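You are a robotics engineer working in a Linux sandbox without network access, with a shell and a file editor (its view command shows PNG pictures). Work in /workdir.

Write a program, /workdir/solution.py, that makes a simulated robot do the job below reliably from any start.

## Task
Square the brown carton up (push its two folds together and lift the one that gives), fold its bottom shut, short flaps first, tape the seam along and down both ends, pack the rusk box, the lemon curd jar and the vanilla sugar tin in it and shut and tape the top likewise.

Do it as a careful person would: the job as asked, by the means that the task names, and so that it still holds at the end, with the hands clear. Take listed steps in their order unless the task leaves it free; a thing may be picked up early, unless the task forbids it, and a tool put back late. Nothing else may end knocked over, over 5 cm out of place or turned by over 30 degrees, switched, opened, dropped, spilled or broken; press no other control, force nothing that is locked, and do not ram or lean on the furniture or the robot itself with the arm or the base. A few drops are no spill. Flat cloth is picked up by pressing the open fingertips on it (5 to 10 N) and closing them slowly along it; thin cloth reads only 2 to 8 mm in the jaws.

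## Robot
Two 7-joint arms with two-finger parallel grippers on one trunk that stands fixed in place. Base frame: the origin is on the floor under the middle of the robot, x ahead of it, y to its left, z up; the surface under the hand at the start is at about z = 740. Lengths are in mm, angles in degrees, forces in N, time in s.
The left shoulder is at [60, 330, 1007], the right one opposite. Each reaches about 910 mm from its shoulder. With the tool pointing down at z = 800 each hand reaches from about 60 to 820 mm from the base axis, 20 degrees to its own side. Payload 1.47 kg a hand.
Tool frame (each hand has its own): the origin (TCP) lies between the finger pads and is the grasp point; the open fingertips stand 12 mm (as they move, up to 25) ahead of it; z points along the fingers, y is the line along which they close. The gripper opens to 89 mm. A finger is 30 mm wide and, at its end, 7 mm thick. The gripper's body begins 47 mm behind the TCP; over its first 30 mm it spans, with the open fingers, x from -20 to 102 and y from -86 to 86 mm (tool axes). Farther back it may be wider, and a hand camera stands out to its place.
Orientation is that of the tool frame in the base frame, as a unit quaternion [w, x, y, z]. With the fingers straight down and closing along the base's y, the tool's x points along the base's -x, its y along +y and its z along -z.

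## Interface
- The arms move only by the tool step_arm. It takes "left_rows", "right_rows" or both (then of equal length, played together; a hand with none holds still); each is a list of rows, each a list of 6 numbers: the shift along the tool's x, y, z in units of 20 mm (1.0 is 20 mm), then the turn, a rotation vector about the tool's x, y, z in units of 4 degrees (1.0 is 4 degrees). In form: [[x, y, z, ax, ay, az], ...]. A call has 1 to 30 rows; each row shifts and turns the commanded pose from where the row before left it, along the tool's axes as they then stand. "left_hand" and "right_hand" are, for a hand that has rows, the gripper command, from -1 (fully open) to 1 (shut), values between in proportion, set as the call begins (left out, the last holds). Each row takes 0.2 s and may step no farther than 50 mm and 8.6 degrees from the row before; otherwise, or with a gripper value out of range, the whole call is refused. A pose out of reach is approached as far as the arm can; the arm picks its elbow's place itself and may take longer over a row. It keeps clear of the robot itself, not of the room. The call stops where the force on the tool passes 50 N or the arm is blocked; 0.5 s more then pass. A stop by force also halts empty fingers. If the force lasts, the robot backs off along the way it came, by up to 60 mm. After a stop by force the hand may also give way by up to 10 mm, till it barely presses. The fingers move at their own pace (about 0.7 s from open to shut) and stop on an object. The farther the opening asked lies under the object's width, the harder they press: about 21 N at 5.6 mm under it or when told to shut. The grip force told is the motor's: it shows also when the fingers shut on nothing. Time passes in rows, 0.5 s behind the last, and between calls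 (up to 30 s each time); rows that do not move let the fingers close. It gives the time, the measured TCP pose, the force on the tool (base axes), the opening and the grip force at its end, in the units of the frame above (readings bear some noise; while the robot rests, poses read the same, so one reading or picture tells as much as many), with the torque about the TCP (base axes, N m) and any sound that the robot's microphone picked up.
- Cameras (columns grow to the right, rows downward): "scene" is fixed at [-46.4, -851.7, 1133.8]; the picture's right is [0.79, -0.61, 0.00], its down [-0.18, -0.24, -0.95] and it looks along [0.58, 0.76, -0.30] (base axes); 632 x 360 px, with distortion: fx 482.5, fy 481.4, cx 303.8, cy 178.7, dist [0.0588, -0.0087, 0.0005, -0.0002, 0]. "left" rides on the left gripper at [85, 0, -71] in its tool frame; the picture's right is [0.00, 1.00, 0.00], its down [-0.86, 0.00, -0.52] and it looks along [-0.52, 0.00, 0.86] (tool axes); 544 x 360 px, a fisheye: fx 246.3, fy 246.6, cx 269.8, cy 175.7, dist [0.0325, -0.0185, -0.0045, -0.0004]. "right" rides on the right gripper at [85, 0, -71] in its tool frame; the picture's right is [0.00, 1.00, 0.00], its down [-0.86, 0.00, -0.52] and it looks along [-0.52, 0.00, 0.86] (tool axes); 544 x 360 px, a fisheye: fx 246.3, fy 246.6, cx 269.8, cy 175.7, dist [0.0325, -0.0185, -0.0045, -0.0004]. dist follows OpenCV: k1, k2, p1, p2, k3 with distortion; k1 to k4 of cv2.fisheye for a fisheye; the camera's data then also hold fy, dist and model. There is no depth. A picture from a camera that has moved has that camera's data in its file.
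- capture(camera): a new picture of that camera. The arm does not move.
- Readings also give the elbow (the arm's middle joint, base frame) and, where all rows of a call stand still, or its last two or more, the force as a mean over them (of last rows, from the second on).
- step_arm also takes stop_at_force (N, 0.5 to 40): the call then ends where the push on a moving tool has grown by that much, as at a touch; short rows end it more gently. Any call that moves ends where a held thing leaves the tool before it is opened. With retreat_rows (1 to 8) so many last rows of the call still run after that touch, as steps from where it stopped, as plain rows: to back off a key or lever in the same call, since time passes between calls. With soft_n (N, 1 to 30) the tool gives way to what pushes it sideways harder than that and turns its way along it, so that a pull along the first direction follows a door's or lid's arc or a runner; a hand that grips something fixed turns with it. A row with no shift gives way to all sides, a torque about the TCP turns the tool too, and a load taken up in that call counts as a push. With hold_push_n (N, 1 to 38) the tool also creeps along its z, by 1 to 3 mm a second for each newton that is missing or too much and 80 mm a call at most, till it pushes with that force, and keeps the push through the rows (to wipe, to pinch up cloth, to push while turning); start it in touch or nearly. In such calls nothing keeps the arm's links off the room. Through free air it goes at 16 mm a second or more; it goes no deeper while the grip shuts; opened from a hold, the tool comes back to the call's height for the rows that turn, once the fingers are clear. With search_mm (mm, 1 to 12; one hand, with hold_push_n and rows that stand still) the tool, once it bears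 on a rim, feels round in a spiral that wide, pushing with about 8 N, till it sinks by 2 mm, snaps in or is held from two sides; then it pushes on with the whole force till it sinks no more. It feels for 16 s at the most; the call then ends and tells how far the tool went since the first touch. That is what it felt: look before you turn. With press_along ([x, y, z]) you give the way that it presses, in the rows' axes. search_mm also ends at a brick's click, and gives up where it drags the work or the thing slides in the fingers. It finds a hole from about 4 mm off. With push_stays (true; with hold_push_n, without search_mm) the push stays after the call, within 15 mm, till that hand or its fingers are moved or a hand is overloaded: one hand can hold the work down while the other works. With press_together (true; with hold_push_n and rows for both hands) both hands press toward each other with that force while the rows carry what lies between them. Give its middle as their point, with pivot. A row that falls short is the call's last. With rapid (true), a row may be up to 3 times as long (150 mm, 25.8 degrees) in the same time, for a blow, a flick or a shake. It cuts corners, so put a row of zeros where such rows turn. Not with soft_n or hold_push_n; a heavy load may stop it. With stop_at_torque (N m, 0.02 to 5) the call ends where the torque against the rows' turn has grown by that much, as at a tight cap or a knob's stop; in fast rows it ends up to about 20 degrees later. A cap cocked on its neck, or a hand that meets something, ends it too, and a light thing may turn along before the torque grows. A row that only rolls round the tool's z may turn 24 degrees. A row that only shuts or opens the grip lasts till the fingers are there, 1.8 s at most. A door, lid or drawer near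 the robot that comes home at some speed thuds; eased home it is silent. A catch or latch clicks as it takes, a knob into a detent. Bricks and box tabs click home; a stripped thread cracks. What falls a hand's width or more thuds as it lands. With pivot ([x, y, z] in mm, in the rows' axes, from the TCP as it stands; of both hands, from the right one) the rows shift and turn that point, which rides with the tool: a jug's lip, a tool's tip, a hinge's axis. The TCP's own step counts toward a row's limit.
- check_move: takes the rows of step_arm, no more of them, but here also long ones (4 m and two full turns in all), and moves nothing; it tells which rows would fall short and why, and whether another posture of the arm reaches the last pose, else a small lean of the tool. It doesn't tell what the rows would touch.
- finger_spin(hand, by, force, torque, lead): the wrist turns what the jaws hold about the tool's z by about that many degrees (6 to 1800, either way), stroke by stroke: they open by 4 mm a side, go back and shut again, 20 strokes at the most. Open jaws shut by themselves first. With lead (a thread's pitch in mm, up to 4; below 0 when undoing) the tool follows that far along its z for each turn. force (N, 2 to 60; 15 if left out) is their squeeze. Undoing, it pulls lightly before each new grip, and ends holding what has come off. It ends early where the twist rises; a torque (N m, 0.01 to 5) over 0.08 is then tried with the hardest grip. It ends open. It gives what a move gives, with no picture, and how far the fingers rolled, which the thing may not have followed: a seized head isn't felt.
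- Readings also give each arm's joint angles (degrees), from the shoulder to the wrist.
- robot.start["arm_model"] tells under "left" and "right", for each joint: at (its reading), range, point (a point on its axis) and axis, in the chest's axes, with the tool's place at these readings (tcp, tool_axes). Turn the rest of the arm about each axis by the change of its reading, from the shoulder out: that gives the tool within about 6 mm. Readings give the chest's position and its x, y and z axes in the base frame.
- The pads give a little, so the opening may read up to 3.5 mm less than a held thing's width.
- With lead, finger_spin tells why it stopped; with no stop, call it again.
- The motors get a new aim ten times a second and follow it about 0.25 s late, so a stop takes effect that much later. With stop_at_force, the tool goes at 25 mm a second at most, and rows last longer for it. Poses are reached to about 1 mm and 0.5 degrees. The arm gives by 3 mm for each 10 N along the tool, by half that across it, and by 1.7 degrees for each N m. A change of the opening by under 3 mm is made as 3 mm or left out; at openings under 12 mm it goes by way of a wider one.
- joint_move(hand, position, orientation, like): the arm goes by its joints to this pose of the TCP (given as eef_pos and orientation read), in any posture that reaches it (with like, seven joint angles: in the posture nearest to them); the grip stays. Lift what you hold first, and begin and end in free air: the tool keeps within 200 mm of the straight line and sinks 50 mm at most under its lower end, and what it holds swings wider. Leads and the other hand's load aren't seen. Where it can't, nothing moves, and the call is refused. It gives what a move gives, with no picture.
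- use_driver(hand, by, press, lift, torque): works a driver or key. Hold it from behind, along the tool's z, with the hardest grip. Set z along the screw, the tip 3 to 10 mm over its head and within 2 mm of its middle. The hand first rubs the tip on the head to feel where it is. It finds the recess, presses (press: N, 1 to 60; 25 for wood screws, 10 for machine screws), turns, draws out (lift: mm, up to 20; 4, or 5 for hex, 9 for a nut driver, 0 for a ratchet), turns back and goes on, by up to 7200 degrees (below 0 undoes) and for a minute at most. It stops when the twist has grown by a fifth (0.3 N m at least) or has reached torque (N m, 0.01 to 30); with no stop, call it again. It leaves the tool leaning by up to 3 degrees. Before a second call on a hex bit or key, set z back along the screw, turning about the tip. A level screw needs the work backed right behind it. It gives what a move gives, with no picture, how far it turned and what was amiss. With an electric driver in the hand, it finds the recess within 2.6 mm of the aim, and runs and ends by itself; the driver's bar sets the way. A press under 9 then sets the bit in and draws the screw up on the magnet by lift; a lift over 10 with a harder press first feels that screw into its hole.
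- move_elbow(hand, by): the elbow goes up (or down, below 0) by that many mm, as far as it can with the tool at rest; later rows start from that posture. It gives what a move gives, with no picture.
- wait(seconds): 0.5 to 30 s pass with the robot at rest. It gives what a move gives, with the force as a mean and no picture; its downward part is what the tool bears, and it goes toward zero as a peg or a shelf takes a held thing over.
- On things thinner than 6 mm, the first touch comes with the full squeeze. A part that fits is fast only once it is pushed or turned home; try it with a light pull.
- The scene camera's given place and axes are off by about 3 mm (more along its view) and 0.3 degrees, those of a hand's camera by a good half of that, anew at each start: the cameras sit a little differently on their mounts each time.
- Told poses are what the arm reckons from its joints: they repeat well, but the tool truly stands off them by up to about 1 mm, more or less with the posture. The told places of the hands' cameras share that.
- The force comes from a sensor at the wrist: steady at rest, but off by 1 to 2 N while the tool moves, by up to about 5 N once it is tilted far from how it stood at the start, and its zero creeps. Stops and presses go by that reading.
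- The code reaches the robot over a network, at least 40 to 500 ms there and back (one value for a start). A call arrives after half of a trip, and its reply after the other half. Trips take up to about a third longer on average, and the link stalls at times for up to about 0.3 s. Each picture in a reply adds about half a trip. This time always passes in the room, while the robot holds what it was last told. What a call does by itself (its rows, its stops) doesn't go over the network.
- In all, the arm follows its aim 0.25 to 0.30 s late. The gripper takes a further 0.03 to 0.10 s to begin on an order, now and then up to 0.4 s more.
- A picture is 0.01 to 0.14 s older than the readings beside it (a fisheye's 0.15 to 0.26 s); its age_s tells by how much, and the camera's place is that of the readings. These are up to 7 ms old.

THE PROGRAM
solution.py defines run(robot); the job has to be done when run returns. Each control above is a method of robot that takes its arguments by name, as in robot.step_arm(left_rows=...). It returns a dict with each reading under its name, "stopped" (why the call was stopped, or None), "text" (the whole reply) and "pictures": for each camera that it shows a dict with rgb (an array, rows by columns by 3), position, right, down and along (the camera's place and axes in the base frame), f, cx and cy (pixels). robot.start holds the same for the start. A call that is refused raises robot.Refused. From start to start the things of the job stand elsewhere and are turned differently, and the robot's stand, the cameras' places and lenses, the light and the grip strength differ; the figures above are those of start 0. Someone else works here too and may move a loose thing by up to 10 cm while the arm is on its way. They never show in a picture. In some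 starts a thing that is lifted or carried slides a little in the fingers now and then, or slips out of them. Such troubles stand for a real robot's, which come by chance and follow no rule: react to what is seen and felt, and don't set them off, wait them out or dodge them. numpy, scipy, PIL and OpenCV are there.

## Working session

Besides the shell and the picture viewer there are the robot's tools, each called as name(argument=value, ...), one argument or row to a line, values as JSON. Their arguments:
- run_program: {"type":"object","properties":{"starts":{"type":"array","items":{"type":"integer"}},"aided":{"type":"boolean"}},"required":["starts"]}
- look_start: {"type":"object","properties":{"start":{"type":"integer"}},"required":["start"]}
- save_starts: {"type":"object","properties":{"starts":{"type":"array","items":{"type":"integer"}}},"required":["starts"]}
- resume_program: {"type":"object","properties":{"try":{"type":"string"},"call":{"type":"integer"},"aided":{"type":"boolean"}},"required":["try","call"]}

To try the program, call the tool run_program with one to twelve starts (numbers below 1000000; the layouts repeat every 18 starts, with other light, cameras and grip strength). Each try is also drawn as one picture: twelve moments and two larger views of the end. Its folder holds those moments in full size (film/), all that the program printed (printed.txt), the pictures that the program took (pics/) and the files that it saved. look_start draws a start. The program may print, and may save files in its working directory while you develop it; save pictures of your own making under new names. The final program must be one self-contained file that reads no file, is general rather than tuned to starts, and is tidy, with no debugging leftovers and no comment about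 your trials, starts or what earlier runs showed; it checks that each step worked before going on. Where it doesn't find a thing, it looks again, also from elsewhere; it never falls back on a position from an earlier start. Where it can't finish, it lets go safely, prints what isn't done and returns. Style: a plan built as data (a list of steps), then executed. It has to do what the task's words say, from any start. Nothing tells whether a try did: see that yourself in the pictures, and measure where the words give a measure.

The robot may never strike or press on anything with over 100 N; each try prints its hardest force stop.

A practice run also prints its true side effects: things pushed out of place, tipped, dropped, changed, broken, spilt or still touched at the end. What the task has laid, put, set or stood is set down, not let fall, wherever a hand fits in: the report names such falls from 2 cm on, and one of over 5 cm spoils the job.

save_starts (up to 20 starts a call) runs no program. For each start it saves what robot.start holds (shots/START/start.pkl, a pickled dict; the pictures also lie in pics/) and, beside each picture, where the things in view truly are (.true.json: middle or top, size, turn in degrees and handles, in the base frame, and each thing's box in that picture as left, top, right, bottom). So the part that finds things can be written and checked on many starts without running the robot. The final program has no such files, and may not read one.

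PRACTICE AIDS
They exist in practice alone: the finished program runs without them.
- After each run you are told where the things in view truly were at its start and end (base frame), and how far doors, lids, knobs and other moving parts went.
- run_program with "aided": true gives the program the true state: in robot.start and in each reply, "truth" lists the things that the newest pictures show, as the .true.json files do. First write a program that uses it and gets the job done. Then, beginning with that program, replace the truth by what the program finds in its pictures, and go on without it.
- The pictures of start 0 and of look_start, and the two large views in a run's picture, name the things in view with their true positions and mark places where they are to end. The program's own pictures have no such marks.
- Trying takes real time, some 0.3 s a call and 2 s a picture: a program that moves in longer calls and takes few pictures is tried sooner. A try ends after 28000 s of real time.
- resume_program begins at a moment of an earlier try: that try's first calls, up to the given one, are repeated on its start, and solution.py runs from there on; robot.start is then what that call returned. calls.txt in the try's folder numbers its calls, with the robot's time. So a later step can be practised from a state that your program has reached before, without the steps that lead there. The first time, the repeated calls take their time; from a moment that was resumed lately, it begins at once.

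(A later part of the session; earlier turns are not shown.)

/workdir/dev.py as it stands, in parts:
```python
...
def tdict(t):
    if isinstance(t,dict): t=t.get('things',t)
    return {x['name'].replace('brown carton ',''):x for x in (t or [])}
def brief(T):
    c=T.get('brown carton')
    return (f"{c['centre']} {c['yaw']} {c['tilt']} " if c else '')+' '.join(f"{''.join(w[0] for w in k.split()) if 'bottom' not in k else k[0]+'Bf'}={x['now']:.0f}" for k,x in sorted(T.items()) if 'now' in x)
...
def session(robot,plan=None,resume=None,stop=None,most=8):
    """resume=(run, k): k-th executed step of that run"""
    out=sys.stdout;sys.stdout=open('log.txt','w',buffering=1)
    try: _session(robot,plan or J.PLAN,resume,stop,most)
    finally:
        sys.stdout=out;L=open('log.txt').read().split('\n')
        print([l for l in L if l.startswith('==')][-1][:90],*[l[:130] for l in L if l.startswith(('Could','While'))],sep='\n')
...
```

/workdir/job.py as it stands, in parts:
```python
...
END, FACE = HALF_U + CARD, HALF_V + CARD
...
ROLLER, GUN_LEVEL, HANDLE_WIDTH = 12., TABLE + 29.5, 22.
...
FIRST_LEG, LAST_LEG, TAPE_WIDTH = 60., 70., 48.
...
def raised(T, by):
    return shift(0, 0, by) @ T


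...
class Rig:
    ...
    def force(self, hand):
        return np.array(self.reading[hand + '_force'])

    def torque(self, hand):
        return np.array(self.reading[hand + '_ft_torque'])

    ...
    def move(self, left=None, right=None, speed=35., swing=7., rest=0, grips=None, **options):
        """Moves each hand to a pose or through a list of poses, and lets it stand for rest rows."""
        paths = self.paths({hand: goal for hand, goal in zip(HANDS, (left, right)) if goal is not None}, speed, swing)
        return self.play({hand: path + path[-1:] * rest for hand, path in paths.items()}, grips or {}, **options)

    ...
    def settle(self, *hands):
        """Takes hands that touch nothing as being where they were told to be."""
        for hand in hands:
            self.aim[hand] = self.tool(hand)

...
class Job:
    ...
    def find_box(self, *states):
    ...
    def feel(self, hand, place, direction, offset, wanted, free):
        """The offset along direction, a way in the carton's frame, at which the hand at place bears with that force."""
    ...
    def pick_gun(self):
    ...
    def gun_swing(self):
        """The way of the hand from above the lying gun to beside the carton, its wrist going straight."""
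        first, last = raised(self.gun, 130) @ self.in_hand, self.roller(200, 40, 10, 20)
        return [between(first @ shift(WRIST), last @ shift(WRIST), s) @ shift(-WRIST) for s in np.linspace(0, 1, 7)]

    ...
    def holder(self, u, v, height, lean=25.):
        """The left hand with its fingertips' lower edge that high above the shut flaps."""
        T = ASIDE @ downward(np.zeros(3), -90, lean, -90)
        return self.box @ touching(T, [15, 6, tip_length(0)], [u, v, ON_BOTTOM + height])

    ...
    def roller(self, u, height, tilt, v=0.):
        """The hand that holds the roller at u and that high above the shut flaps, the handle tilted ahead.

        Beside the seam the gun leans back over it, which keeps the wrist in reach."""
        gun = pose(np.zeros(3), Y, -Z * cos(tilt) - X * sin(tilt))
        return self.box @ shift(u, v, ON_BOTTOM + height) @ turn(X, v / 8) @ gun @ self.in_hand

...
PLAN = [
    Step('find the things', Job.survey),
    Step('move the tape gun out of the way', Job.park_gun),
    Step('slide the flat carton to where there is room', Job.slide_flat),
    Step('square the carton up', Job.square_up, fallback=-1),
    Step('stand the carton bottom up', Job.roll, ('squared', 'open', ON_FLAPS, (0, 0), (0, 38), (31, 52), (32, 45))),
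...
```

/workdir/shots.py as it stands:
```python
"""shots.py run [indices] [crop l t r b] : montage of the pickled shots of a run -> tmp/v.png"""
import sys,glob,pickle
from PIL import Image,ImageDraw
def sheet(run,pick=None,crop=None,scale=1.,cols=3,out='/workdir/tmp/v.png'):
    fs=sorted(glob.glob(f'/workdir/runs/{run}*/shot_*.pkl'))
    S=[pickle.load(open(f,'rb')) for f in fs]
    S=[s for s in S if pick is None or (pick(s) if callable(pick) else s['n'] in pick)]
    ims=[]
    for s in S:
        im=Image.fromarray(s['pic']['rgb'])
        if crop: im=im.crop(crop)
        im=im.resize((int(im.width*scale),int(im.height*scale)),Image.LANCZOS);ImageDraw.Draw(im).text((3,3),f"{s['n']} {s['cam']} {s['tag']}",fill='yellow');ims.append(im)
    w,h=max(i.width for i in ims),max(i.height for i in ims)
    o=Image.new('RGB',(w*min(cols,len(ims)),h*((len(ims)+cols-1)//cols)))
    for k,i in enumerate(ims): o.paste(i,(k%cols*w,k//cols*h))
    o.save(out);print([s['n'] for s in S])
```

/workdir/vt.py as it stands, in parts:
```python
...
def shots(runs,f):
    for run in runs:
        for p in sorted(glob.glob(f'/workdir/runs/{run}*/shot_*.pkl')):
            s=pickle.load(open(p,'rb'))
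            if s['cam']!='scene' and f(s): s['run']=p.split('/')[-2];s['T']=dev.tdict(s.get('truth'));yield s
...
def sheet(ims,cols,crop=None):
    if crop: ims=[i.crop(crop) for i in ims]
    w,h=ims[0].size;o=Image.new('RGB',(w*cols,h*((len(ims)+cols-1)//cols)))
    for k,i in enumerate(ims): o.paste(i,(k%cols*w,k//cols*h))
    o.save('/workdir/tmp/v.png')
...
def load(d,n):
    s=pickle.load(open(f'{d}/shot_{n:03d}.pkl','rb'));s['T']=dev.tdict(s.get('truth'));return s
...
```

View /workdir/tmp/v.png

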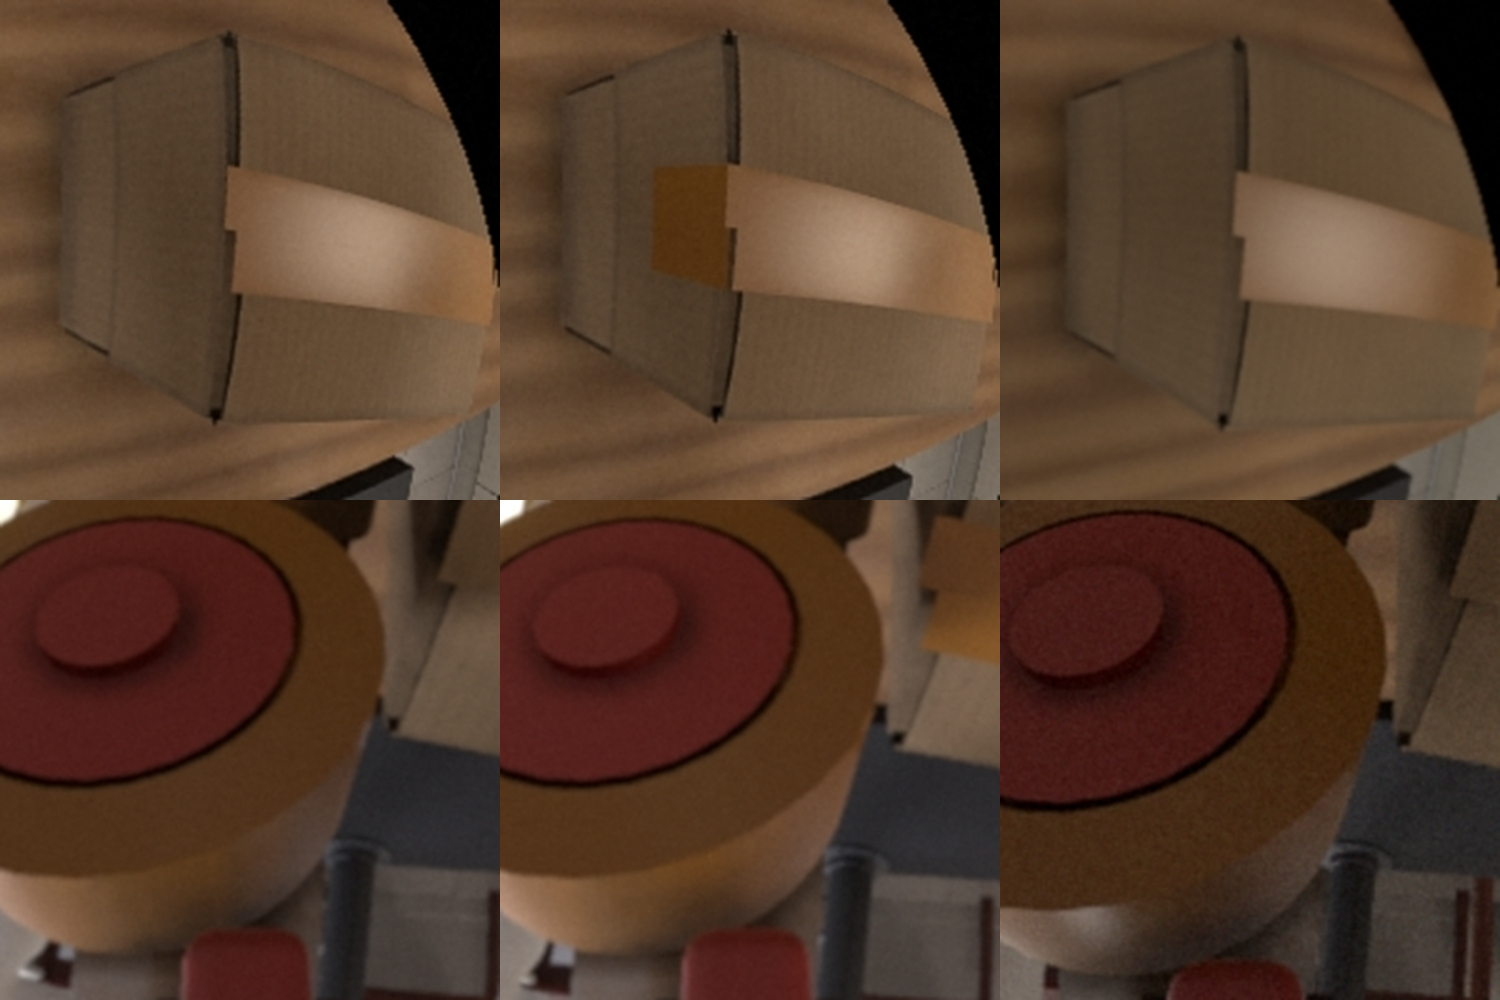

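```bash
cd /workdir && python - <<'E'
from vt import *
for p in sorted(glob.glob('runs/054_start3/shot_*.pkl')):
    s=pickle.load(open(p,'rb'));print(s['n'],s['cam'][0],s['tag'][:14],end=' | ')
s=load('/workdir/runs/055_start1',252);print();print({k:v for k,v in s['T'].items() if 'flap' not in k and 'wall' not in k})
E
cat tmp/src_054/*job* 2>/dev/null | sed -n '/def lay_tape/,/def leave/p' | head -50
```

```text
3 r gun | 11 r flat | 18 r flat | 20 s trace | 22 s trace | 24 s trace | 26 s trace | 28 s trace | 31 s trace | 33 s trace | 35 s trace | 37 s trace | 39 s trace | 42 s trace | 44 s trace | 46 s trace | 48 s trace | 51 s trace | 54 s trace | 56 r box tube | 67 r box bottom up | 74 r box bottom sho | 89 r box shut | 91 r gun | 115 s peek | 120 s peek | 121 l peek | 128 r box taped bott | 140 r box taped on s | 150 r box open | 159 r box splayed | 162 l good rusk box | 174 r box splayed | 178 r good lemon cur | 189 r box splayed | 192 r good vanilla s | 198 r box splayed | 201 r good vanilla s | 203 r good vanilla s | 209 r box splayed | 212 r good vanilla s | 222 r box splayed | 230 r box open | 237 r box top short | 252 r box shut | 254 r gun | 277 s peek | 282 s peek | 283 l peek | 289 r gun | 
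{'brown carton': {'name': 'brown carton', 'centre': [353.0, -161.0, 866.0], 'size': [220.0, 101.0, 4.0], 'yaw': -102.0, 'tilt': 90, 'foot_top_z': [816.0, 917.0]}, 'rusk box': {'name': 'rusk box', 'centre': [524.0, 103.0, 770.0], 'size': [115.0, 52.0, 40.0], 'yaw': -108.0, 'tilt': 0, 'foot_top_z': [750.0, 790.0]}, 'inside': {'name': 'brown carton inside', 'top': [428.0, -177.0, 911.0], 'size': [208.0, 138.0], 'yaw': -102.0}, 'lemon curd jar': {'name': 'lemon curd jar', 'centre': [444.0, 144.0, 772.0], 'size': [52.0, 52.0, 45.0], 'yaw': -111.0, 'tilt': 0, 'foot_top_z': [750.0, 795.0]}, 'vanilla sugar tin': {'name': 'vanilla sugar tin', 'centre': [352.0, 157.0, 770.0], 'size': [56.0, 56.0, 40.0], 'yaw': -111.0, 'tilt': 0, 'foot_top_z': [750.0, 790.0]}, 'gift board': {'name': 'gift board', 'centre': [440.0, 135.0, 745.0], 'size': [160.0, 280.0, 10.0], 'yaw': -111.0, 'tilt': 0, 'foot_top_z': [740.0, 750.0]}}
    def lay_tape(self):
        rig = self.rig
        self.find_box('shut')
        self.pick_gun()
        wall, top = END + ROLLER, ROLLER
        rig.move(right=self.gun_swing() + [self.roller(150, 30, 10, 72), self.roller(-50, 30, 10, 72),
                                           self.roller(-wall - 30, 20, 12, 20)], speed=24, swing=5)
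        rig.move(left=self.hold, right=self.roller(-wall - 14, -FIRST_LEG, 8), speed=12, rest=2)
        rig.settle('right')
        free = rig.force('right')

        start = -wall + self.feel('right', self.roller(-wall, -FIRST_LEG, 8), X, -2., 4.5, free)
        rig.move(right=[self.roller(start, 19, 8), self.roller(-END + 8, 19, 10), self.roller(-END + 10, 9, 10)], speed=4)
        level = top - self.feel('right', self.roller(-END + 12, top, 10), -Z, 5., 8, free)
        rig.move(left=[raised(self.hold, 18), self.holder(-20, -68, 8, 32), self.holder(-20, -68, -7, 32)], speed=10)
        rig.move(right=[self.roller(20, level, 25), self.roller(END - 10, level - 2, 52)], speed=7, swing=3)
        rig.move(right=[self.roller(wall, level - 2, 52), self.roller(wall + 5, level - 6, 52), self.roller(wall + 4, -22, 52)],
                 speed=3)
        finish = wall - self.feel('right', self.roller(wall, -22, 52), -X, 0., 4.5, free)
        self.finish = finish

    def last_leg(self):
        self.rig.move(right=self.roller(self.finish, -LAST_LEG, 52), speed=4, rest=2)

    def cut(self, tilt):
        self.rig.move(right=self.roller(self.finish, -LAST_LEG, tilt), swing=2, rest=2)

    def leave_tape(self):
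```

```bash
cd /workdir && python - <<'E'
from vt import *
ims=[]
for n in (115,120,121,162,178,192,277,282,283):
    s=load('/workdir/runs/054_start3',n);im=Image.fromarray(s['pic']['rgb']).resize((544,360));ImageDraw.Draw(im).text((3,3),str(n),fill='yellow');ims.append(im)
sheet(ims,3)
E
```

```text
(no output)
```

View /workdir/tmp/v.png

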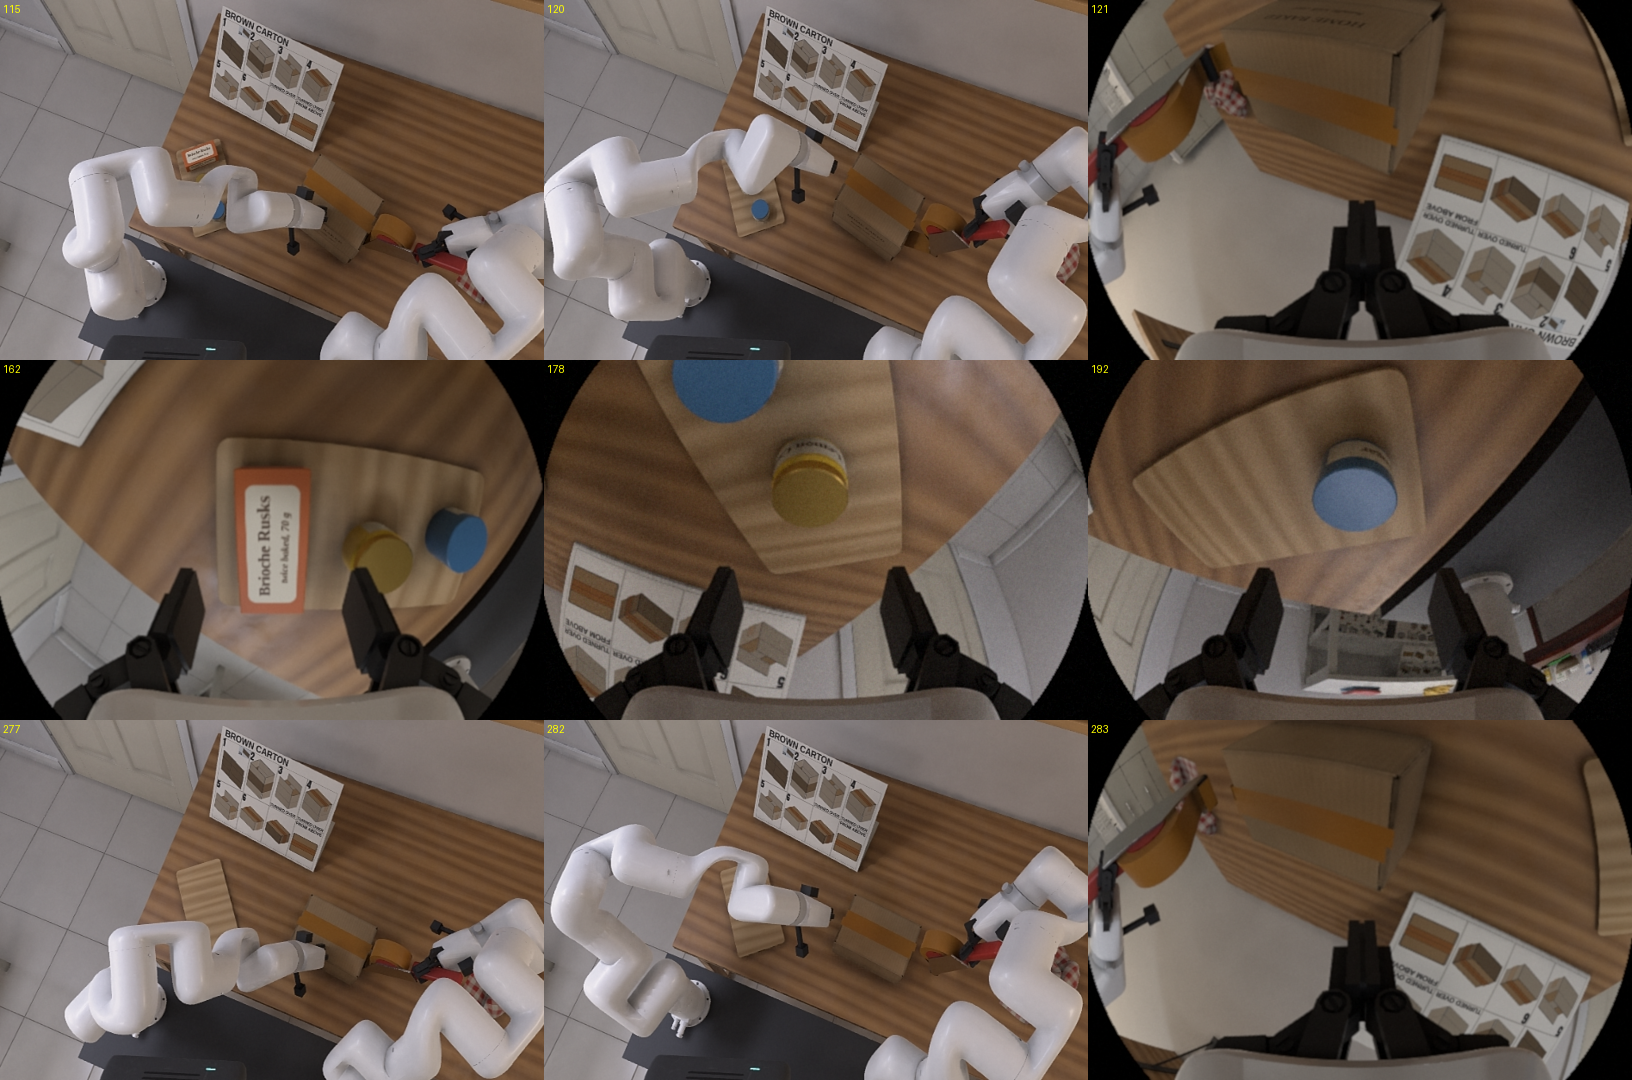

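```bash
cd /workdir; ls runs | tr '\n' ' ' | cut -c1-900; ls runs/030* runs/031* runs/039* runs/045*| tr '\n' ' '
```

```text
002_start0 003_start0 004_start0 005_start0 006_start0 007_start0 008_start3 009_start3 010_start3 011_start3 012_start3 013_start3 014_start3 015_start3 016_start3 017_start3 018_start3 019_start3 020_start3 021_start3 022_start3 023_start3 024_start3 025_start3 026_start3 027_start3 028_start3 029_start3 030_start3 031_start3 032_start3 033_start0 034_start0 035_start0 036_start0 037_start0 038_start0 039_start0 040_start0 041_start0 042_start0 043_start0 044_start0 045_start0 046_start0 047_start0 048_start0 049_start0 050_start16 050_start3 050_start6 051_start3 052_start16 052_start3 052_start6 053_start16 053_start3 054_start16 054_start3 055_start1 055_start16 055_start3 055_start9 
runs/030_start3: aims.pkl calls.txt film film.png pics printed.txt solution.py  runs/031_start3: aims.pkl calls.txt film film.png pics printed.txt solution.py  runs/039_start0: calls.txt film film.png pics printed.txt shot_055.pkl shot_057.pkl shot_058.pkl shot_061.pkl shot_063.pkl shot_065.pkl shot_067.pkl shot_069.pkl shot_071.pkl shot_073.pkl shot_075.pkl shot_077.pkl shot_079.pkl shot_081.pkl shot_083.pkl shot_112.pkl shot_113.pkl shot_114.pkl solution.py states.pkl  runs/045_start0: calls.txt film film.png pics printed.txt shot_080.pkl shot_082.pkl shot_107.pkl shot_109.pkl shot_111.pkl shot_113.pkl shot_115.pkl shot_118.pkl shot_119.pkl shot_124.pkl shot_125.pkl shot_126.pkl solution.py states.pkl 
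```

```bash
cd /workdir && python - <<'E'
from vt import *
ims=[]
for r,n in (('055_start1',253),('055_start3',169)):
    s=load('/workdir/runs/'+r,n);im=Image.fromarray(s['pic']['rgb']);ims.append(im)
sheet(ims,2)
E
```

```text
(no output)
```

View /workdir/tmp/v.png

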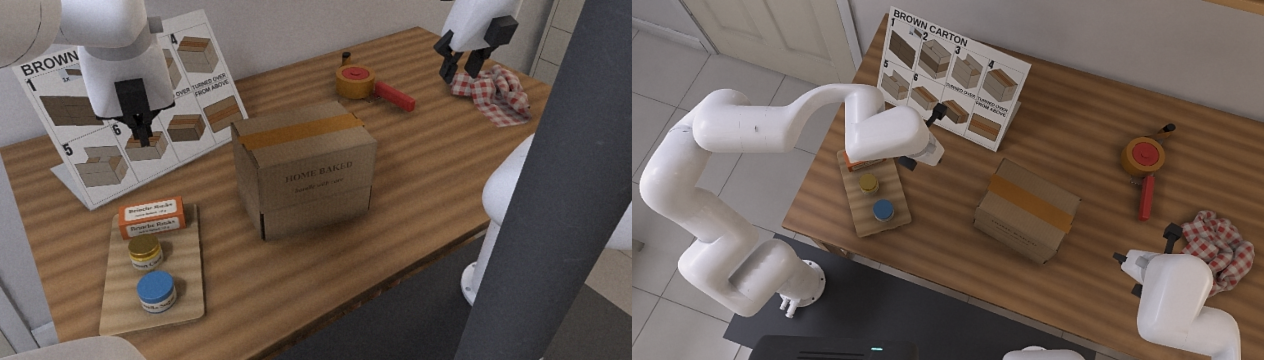

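```bash
cd /workdir && cp -r src tmp/src_055 && cat > solution.py <<'E'
import sys; sys.path.insert(0,'/workdir')
from dev import *
def lay(self):
    rig=self.rig
    def peek(t):
        rig.robot.tag=t;rig.robot.capture(camera='scene');print('      >',t,brief(tdict(rig.robot.last.get('truth'))),rig.force('left'),rig.force('right'),rig.torque('right'))
    self.find_box('held shut')
    self.pick_gun()
    wall, top = END + ROLLER, ROLLER
    rig.move(right=self.gun_swing() + [self.roller(150, 30, 10, 72), self.roller(-50, 30, 10, 72), self.roller(-wall - 30, 20, 12, 20)], speed=24, swing=5)
    rig.move(left=self.hold, right=self.roller(-wall - 14, -FIRST_LEG, 8), speed=12, rest=2)
    rig.settle('right')
    free = rig.force('right');peek('free')
    start = -wall + self.feel('right', self.roller(-wall, -FIRST_LEG, 8), X, -2., 4.5, free);peek('felt')
    for h in (-45,-30,-15,-5,5,19):
        rig.move(right=self.roller(start,h,8),speed=4,rest=2);peek(f'h{h}')
    rig.move(right=[self.roller(-END + 8, 19, 10), self.roller(-END + 10, 9, 10)], speed=4);peek('over')
    level = top - self.feel('right', self.roller(-END + 12, top, 10), -Z, 5., 8, free);peek('down')
    rig.move(left=[raised(self.hold, 18), self.holder(-20, -68, 8, 32), self.holder(-20, -68, -7, 32)], speed=10)
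    rig.move(right=[self.roller(20, level, 25)], speed=7, swing=3);peek('mid')
plan=list(PLAN);plan[8]=plan[8]._replace(action=lay)
def run(robot): session(robot,plan,resume=('055_start1',12),stop=9,most=1)
E
```

```text
(no output)
```

resume_program(
  try="055_start1",
  call=199,
  aided=true,
)

```text
start 1: the program ran to its end; ended at 500 s after 45 calls; force stops 0; side effects: carton front bottom is still touched; tape gun is still touched; picture: runs/056_start1/film.png
truly, at the start (base frame, mm): brown carton middle [369.0, -206.0, 742.0], turned -98.0 degrees; rusk box middle [524.0, 103.0, 770.0], turned -108.0 degrees; brown carton inside top [325.0, -200.0, 818.0], turned -98.0 degrees; lemon curd jar middle [444.0, 144.0, 772.0], turned -111.0 degrees; vanilla sugar tin middle [352.0, 157.0, 770.0], turned -111.0 degrees; brown carton back top flap middle [436.0, -367.0, 751.0], turned to 0.0 degrees (shut 90.0, open 0.0); brown carton back wall middle [348.0, -355.0, 751.0], turned to 178.0 degrees (shut 90.0, open 0.0); brown carton front top flap middle [457.0, -219.0, 742.0], turned to 0.0 degrees (shut 90.0, open 0.0); red tape gun middle [443.0, -549.0, 769.0], turned 18.0 degrees; brown carton left top flap middle [458.0, -183.0, 748.0], turned to 0.0 degrees (shut 90.0, open 0.0); gift board middle [440.0, 135.0, 745.0], turned -111.0 degrees; brown carton left wall middle [374.0, -171.0, 748.0], turned to 2.0 degrees (shut 90.0, open 0.0); brown carton back bottom flap middle [260.0, -342.0, 751.0], turned to 0.0 degrees (shut 90.0, open 0.0); brown carton right bottom flap middle [259.0, -378.0, 744.0], turned to -0.0 degrees (shut 90.0, open 0.0); brown carton front bottom flap middle [281.0, -194.0, 742.0], turned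 to 0.0 degrees (shut 90.0, open 0.0); brown carton left bottom flap middle [290.0, -160.0, 748.0], turned to 0.0 degrees (shut 90.0, open 0.0)
truly, at the end (base frame, mm): brown carton middle [353.0, -165.0, 866.0], turned -104.0 degrees; rusk box middle [524.0, 103.0, 770.0], turned -108.0 degrees; brown carton inside top [427.0, -183.0, 911.0], turned -104.0 degrees; lemon curd jar middle [444.0, 144.0, 772.0], turned -111.0 degrees; vanilla sugar tin middle [352.0, 157.0, 770.0], turned -111.0 degrees; brown carton front bottom flap middle [390.0, -174.0, 917.0], turned to 90.3 degrees (shut 90.0, open 0.0); red tape gun middle [418.0, -209.0, 1080.0], turned 76.0 degrees; brown carton left bottom flap middle [447.0, -109.0, 913.0], turned to 90.0 degrees (shut 90.0, open 0.0); brown carton back bottom flap middle [466.0, -187.0, 917.0], turned to 90.2 degrees (shut 90.0, open 0.0); brown carton right bottom flap middle [408.0, -251.0, 913.0], turned to 90.0 degrees (shut 90.0, open 0.0); brown carton left wall middle [455.0, -72.0, 866.0], turned to 92.3 degrees (shut 90.0, open 0.0); brown carton back wall middle [503.0, -196.0, 866.0], turned to 87.7 degrees (shut 90.0, open 0.0); brown carton front top flap middle [353.0, -165.0, 778.0], turned to 0.0 degrees (shut 90.0, open 0.0); brown carton right wall middle [401.0, -289.0, 866.0], turned to 92.3 degrees (shut 90.0, open 0.0); brown carton left top flap middle [455.0, -72.0, 781.0], turned to 0.0 degrees (shut 90.0, open 0.0); brown carton back top flap middle [500.0, -195.0, 778.0], turned to 4.0 degrees (shut 90.0, open 0.0)
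truly, parts that move: brown carton back top flap turns from 90 (shut) to 0 (open) degrees: 0 at the start, 0 to 5.7 on the way, 4 at the end; brown carton back wall turns from 90 (shut) to 0 (open) degrees: 178 at the start, 45 to 178 on the way, 87.7 at the end; brown carton front top flap turns from 90 (shut) to 0 (open) degrees: 0 at the start, -4 to 1.8 on the way, 0 at the end; brown carton left top flap turns from 90 (shut) to 0 (open) degrees: 0 at the start, 0 to 0 on the way, 0 at the end; brown carton left wall turns from 90 (shut) to 0 (open) degrees: 2 at the start, 2 to 135 on the way, 92.3 at the end; brown carton back bottom flap turns from 90 (shut) to 0 (open) degrees: 0 at the start, -2.7 to 90.4 on the way, 90.2 at the end; brown carton right bottom flap turns from 90 (shut) to 0 (open) degrees: -0 at the start, -0 to 136.9 on the way, 90 at the end; brown carton front bottom flap turns from 90 (shut) to 0 (open) degrees: 0 at the start, 0 to 90.7 on the way, 90.3 at the end
== step 9 k13 (resume call 243) put the tape gun down
```

```bash
cd /workdir; grep '>' runs/056_start1/log.txt | sed 's/bw=[0-9]* //;s/[lrfb]tf=-\?[0-9]* //g' | cut -c1-190; python -c "
import shots
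shots.sheet('056_start1',lambda s:s['cam']=='scene',(190,60,330,200),2.6,4)"
```

```text
      > free [353.0, -165.0, 866.0] -104.0 90 bBf=87 fBf=90 lBf=90 lw=92 rBf=90 [0.4 1.2 8.9] [ 0.2 -0.1 -3.2] [-0.2 -0.   0. ]
      > felt [353.0, -165.0, 866.0] -104.0 90 bBf=87 fBf=90 lBf=90 lw=92 rBf=90 [0.3 1.2 9.2] [ 0.7  3.2 -3.2] [ 0.4 -0.2  0.1]
      > h-45 [353.0, -165.0, 866.0] -104.0 90 bBf=87 fBf=90 lBf=90 lw=92 rBf=90 [0.3 1.3 9. ] [ 0.8  3.4 -3.8] [ 0.5 -0.2  0.1]
      > h-30 [353.0, -165.0, 866.0] -104.0 90 bBf=87 fBf=90 lBf=90 lw=92 rBf=90 [0.5 0.9 9.2] [ 1.   3.1 -3.7] [ 0.4 -0.1  0.1]
      > h-15 [353.0, -165.0, 866.0] -104.0 90 bBf=87 fBf=90 lBf=90 lw=92 rBf=90 [0.4 1.  9. ] [ 0.7  3.2 -3.4] [ 0.5 -0.2  0. ]
      > h-5 [353.0, -165.0, 866.0] -104.0 90 bBf=87 fBf=90 lBf=90 lw=92 rBf=90 [0.5 1.  8.8] [ 0.3  2.8 -3.1] [ 0.4 -0.2  0. ]
      > h5 [353.0, -165.0, 866.0] -104.0 90 bBf=88 fBf=90 lBf=90 lw=92 rBf=90 [0.6 0.7 9.2] [ 0.4  1.8 -1.4] [ 0.1 -0.2  0. ]
      > h19 [353.0, -165.0, 866.0] -104.0 90 bBf=88 fBf=90 lBf=90 lw=92 rBf=90 [0.3 1.  9.3] [ 0.   0.  -3.3] [-0.2 -0.   0. ]
      > over [353.0, -165.0, 866.0] -104.0 90 bBf=90 fBf=90 lBf=90 lw=92 rBf=90 [0.9 0.5 8.6] [-1.  -0.2  9.7] [-0.2 -0.1 -0. ]
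      > down [353.0, -165.0, 866.0] -104.0 90 bBf=90 fBf=90 lBf=90 lw=92 rBf=90 [0.8 0.8 8.8] [-0.1  0.9  4.1] [-0.1 -0.2  0. ]
      > mid [353.0, -165.0, 866.0] -104.0 90 bBf=90 fBf=90 lBf=90 lw=92 rBf=90 [0.4 4.4 8. ] [0.4 1.3 3.5] [ 0.1 -0.2  0. ]
[216, 223, 225, 227, 229, 231, 233, 235, 237, 241, 244]
```

View /workdir/tmp/v.png

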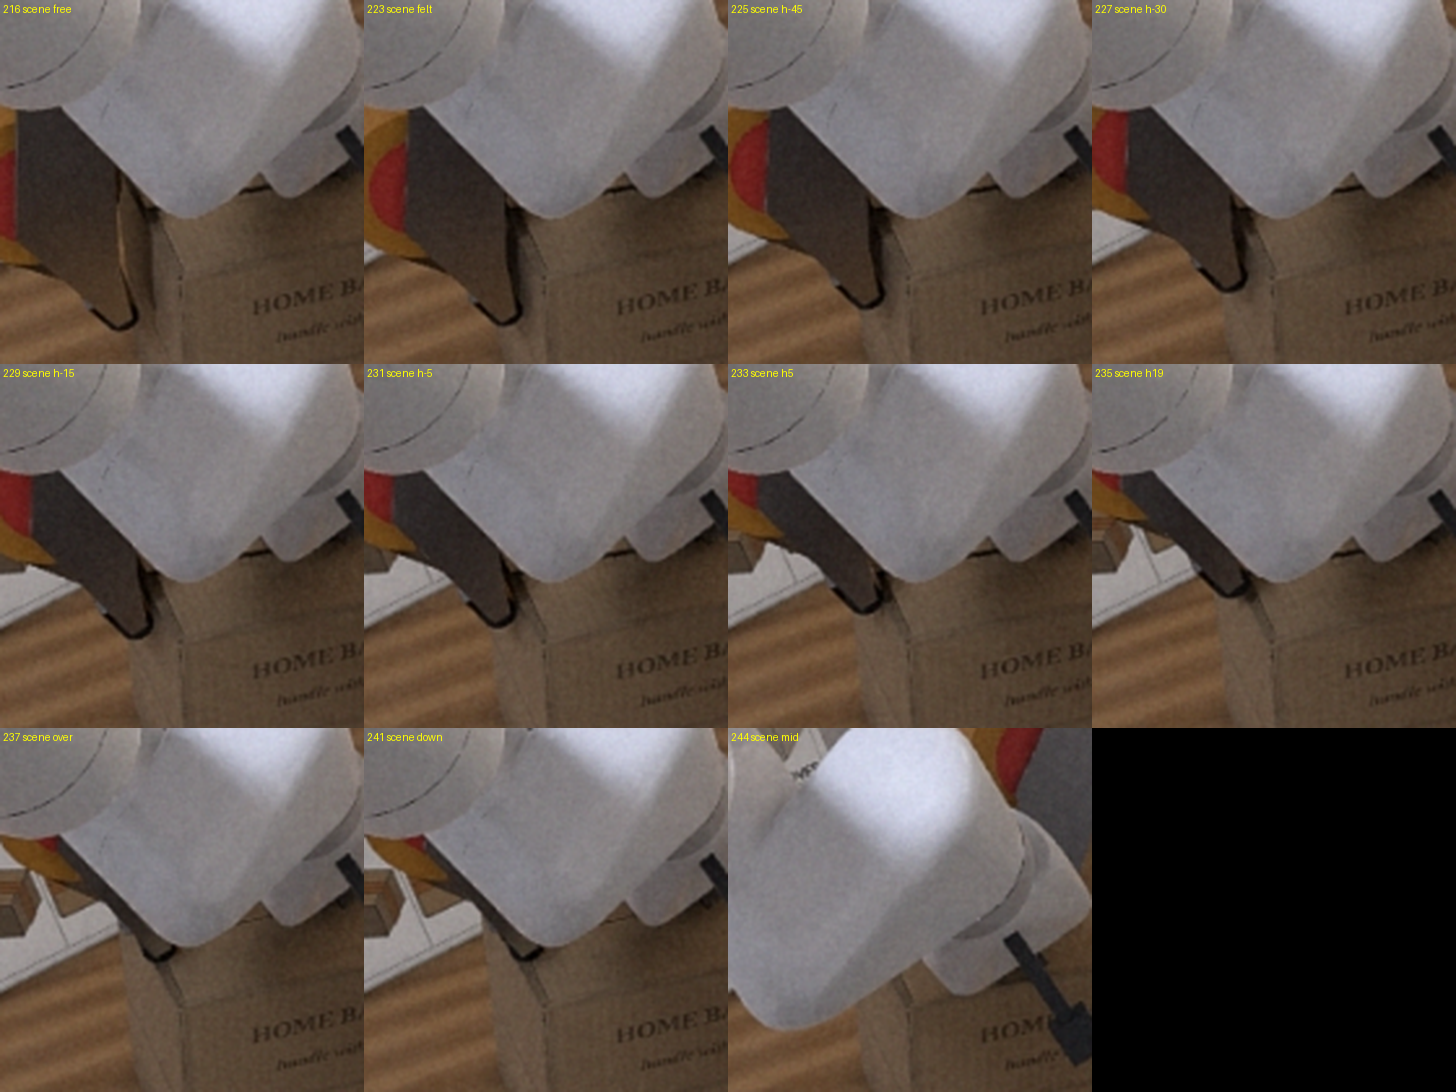

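```bash
cd /workdir && cat > solution.py <<'E'
import sys; sys.path.insert(0,'/workdir')
from dev import *
def lay(self):
    rig=self.rig
    def peek(t):
        rig.robot.tag=t;rig.robot.capture(camera='scene');print('      >',t,brief(tdict(rig.robot.last.get('truth'))),rig.force('left'),rig.force('right'),rig.torque('right'))
    self.find_box('held shut')
    self.pick_gun()
    wall, top = END + ROLLER, ROLLER
    rig.move(right=self.gun_swing() + [self.roller(150, 30, 10, 72), self.roller(-50, 30, 10, 72), self.roller(-wall - 30, 20, 12, 20)], speed=24, swing=5)
    for hold,F,depth in ((self.hold,5,30),(self.hold,7,45),(self.holder(35,3,-12,30),7,60)):
        if hold is not self.hold: rig.move(left=[self.holder(35,-6,0,30),self.holder(35,3,0,30),hold],speed=4)
        rig.move(left=hold, right=self.roller(-wall - 14, -depth, 8), speed=12, rest=2)
        rig.settle('right')
        free = rig.force('right')
        start = -wall + self.feel('right', self.roller(-wall, -depth, 8), X, F-3., F+.8, free);peek(f'felt{F}')
        for h in (-10,19):
            rig.move(right=self.roller(start,h,8),speed=4,rest=2);peek(f'h{h}')
        rig.move(right=self.roller(-wall-20,19,8),speed=8,rest=2);peek('off')
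plan=list(PLAN);plan[8]=plan[8]._replace(action=lay)
def run(robot): session(robot,plan,resume=('055_start1',12),stop=9,most=1)
E
```

```text
(no output)
```

resume_program(
  try="055_start1",
  call=199,
  aided=true,
)

```text
start 1: the program ran to its end; ended at 534 s after 67 calls; force stops 0; side effects: carton back bottom is still touched; carton front bottom is still touched; tape gun is still touched; picture: runs/057_start1/film.png
truly, at the start (base frame, mm): brown carton middle [369.0, -206.0, 742.0], turned -98.0 degrees; rusk box middle [524.0, 103.0, 770.0], turned -108.0 degrees; brown carton inside top [325.0, -200.0, 818.0], turned -98.0 degrees; lemon curd jar middle [444.0, 144.0, 772.0], turned -111.0 degrees; vanilla sugar tin middle [352.0, 157.0, 770.0], turned -111.0 degrees; brown carton back top flap middle [436.0, -367.0, 751.0], turned to 0.0 degrees (shut 90.0, open 0.0); brown carton back wall middle [348.0, -355.0, 751.0], turned to 178.0 degrees (shut 90.0, open 0.0); brown carton front top flap middle [457.0, -219.0, 742.0], turned to 0.0 degrees (shut 90.0, open 0.0); red tape gun middle [443.0, -549.0, 769.0], turned 18.0 degrees; brown carton left top flap middle [458.0, -183.0, 748.0], turned to 0.0 degrees (shut 90.0, open 0.0); gift board middle [440.0, 135.0, 745.0], turned -111.0 degrees; brown carton left wall middle [374.0, -171.0, 748.0], turned to 2.0 degrees (shut 90.0, open 0.0); brown carton back bottom flap middle [260.0, -342.0, 751.0], turned to 0.0 degrees (shut 90.0, open 0.0); brown carton right bottom flap middle [259.0, -378.0, 744.0], turned to -0.0 degrees (shut 90.0, open 0.0); brown carton front bottom flap middle [281.0, -194.0, 742.0], turned to 0.0 degrees (shut 90.0, open 0.0);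 brown carton left bottom flap middle [290.0, -160.0, 748.0], turned to 0.0 degrees (shut 90.0, open 0.0)
truly, at the end (base frame, mm): brown carton middle [359.0, -175.0, 866.0], turned -105.0 degrees; rusk box middle [524.0, 103.0, 770.0], turned -108.0 degrees; brown carton inside top [433.0, -195.0, 911.0], turned -105.0 degrees; lemon curd jar middle [444.0, 144.0, 772.0], turned -111.0 degrees; vanilla sugar tin middle [352.0, 157.0, 770.0], turned -111.0 degrees; brown carton front bottom flap middle [396.0, -185.0, 917.0], turned to 90.3 degrees (shut 90.0, open 0.0); brown carton back bottom flap middle [472.0, -199.0, 919.0], turned to 87.7 degrees (shut 90.0, open 0.0); brown carton right bottom flap middle [414.0, -263.0, 913.0], turned to 90.0 degrees (shut 90.0, open 0.0); red tape gun middle [467.0, -10.0, 1082.0], turned 75.0 degrees; brown carton left bottom flap middle [454.0, -121.0, 913.0], turned to 90.0 degrees (shut 90.0, open 0.0); brown carton left wall middle [463.0, -84.0, 866.0], turned to 92.1 degrees (shut 90.0, open 0.0); brown carton front top flap middle [359.0, -175.0, 778.0], turned to -0.1 degrees (shut 90.0, open 0.0); brown carton right top flap middle [406.0, -300.0, 782.0], turned to 0.0 degrees (shut 90.0, open 0.0); brown carton left top flap middle [463.0, -84.0, 782.0], turned to 0.0 degrees (shut 90.0, open 0.0); gift board middle [440.0, 135.0, 745.0], turned -111.0 degrees; carton leaflet middle [776.0, 5.0, 873.0], turned -79.0 degrees
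truly, parts that move: brown carton back top flap turns from 90 (shut) to 0 (open) degrees: 0 at the start, 0 to 5.5 on the way, 4.8 at the end; brown carton back wall turns from 90 (shut) to 0 (open) degrees: 178 at the start, 87.7 to 178 on the way, 87.7 at the end; brown carton front top flap turns from 90 (shut) to 0 (open) degrees: 0 at the start, -2.9 to 0.7 on the way, -0.1 at the end; brown carton left top flap turns from 90 (shut) to 0 (open) degrees: 0 at the start, 0 to 0 on the way, 0 at the end; brown carton left wall turns from 90 (shut) to 0 (open) degrees: 2 at the start, 2 to 92.3 on the way, 92.1 at the end; brown carton back bottom flap turns from 90 (shut) to 0 (open) degrees: 0 at the start, 0 to 87.7 on the way, 87.7 at the end; brown carton right bottom flap turns from 90 (shut) to 0 (open) degrees: -0 at the start, -0 to 90 on the way, 90 at the end; brown carton front bottom flap turns from 90 (shut) to 0 (open) degrees: 0 at the start, 0 to 90.3 on the way, 90.3 at the end
== step 9 k13 (resume call 265) put the tape gun down
```

```bash
cd /workdir; grep '>' runs/057_start1/log.txt | sed 's/bw=[0-9]* //;s/[lrfb]tf=-\?[0-9]* //g' | cut -c1-190; python -c "
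import shots
shots.sheet('057_start1',lambda s:s['cam']=='scene',(200,90,310,200),2.6,4)"
```

```text
      > felt5 [353.0, -165.0, 866.0] -104.0 90 bBf=87 fBf=90 lBf=90 lw=92 rBf=90 [1.  0.3 8.8] [ 0.9  4.5 -2.9] [ 0.7 -0.2  0.1]
      > h-10 [352.0, -165.0, 866.0] -104.0 90 bBf=87 fBf=90 lBf=90 lw=92 rBf=90 [ 1.  -0.2  8.4] [ 1.1  4.  -3.4] [ 0.7 -0.2  0.1]
      > h19 [352.0, -165.0, 866.0] -104.0 90 bBf=88 fBf=90 lBf=90 lw=92 rBf=90 [0.8 0.1 8.6] [ 0.2  0.2 -3.2] [-0.2 -0.   0. ]
      > off [352.0, -165.0, 866.0] -104.0 90 bBf=88 fBf=90 lBf=90 lw=92 rBf=90 [0.8 0.1 8.7] [ 0.1 -0.1 -3.4] [-0.2 -0.  -0. ]
      > felt7 [352.0, -167.0, 866.0] -105.0 90 bBf=88 fBf=90 lBf=90 lw=92 rBf=90 rw=92 [ 0.8 -1.9  8.2] [ 1.9  6.6 -2.8] [ 1.1 -0.4  0.1]
      > h-10 [352.0, -167.0, 866.0] -105.0 90 bBf=88 fBf=90 lBf=90 lw=92 rBf=90 [ 0.7 -2.7  7.9] [ 1.5  6.5 -3.7] [ 1.1 -0.3  0.1]
      > h19 [352.0, -167.0, 866.0] -105.0 90 bBf=88 fBf=90 lBf=90 lw=92 rBf=90 [ 0.6 -2.2  8.3] [ 0.2  0.  -3.5] [-0.2 -0.  -0. ]
      > off [352.0, -167.0, 866.0] -105.0 90 bBf=88 fBf=90 lBf=90 lw=92 rBf=90 [ 0.5 -2.1  8.2] [-0.1  0.  -3.3] [-0.2 -0.1 -0. ]
      > felt7 [359.0, -175.0, 866.0] -105.0 90 bBf=88 fBf=90 lBf=90 lw=92 rBf=90 rw=92 [ 0.5 -0.9 10.9] [ 1.6  6.8 -3.7] [ 1.1 -0.4  0.1]
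      > h-10 [359.0, -175.0, 866.0] -105.0 90 bBf=88 fBf=90 lBf=90 lw=92 rBf=90 rw=92 [ 0.4 -1.  11. ] [ 1.7  6.5 -4. ] [ 1.1 -0.3  0.1]
      > h19 [359.0, -175.0, 866.0] -105.0 90 bBf=88 fBf=90 lBf=90 lw=92 rBf=90 [ 0.5 -1.2 10.6] [-0.1 -0.2 -3.1] [-0.1 -0.1 -0. ]
      > off [359.0, -175.0, 866.0] -105.0 90 bBf=88 fBf=90 lBf=90 lw=92 rBf=90 [-0.1 -0.9 10.9] [ 0.2 -0.2 -3.3] [-0.2 -0.  -0. ]
[222, 224, 226, 228, 240, 242, 244, 246, 260, 262, 264, 266]
```

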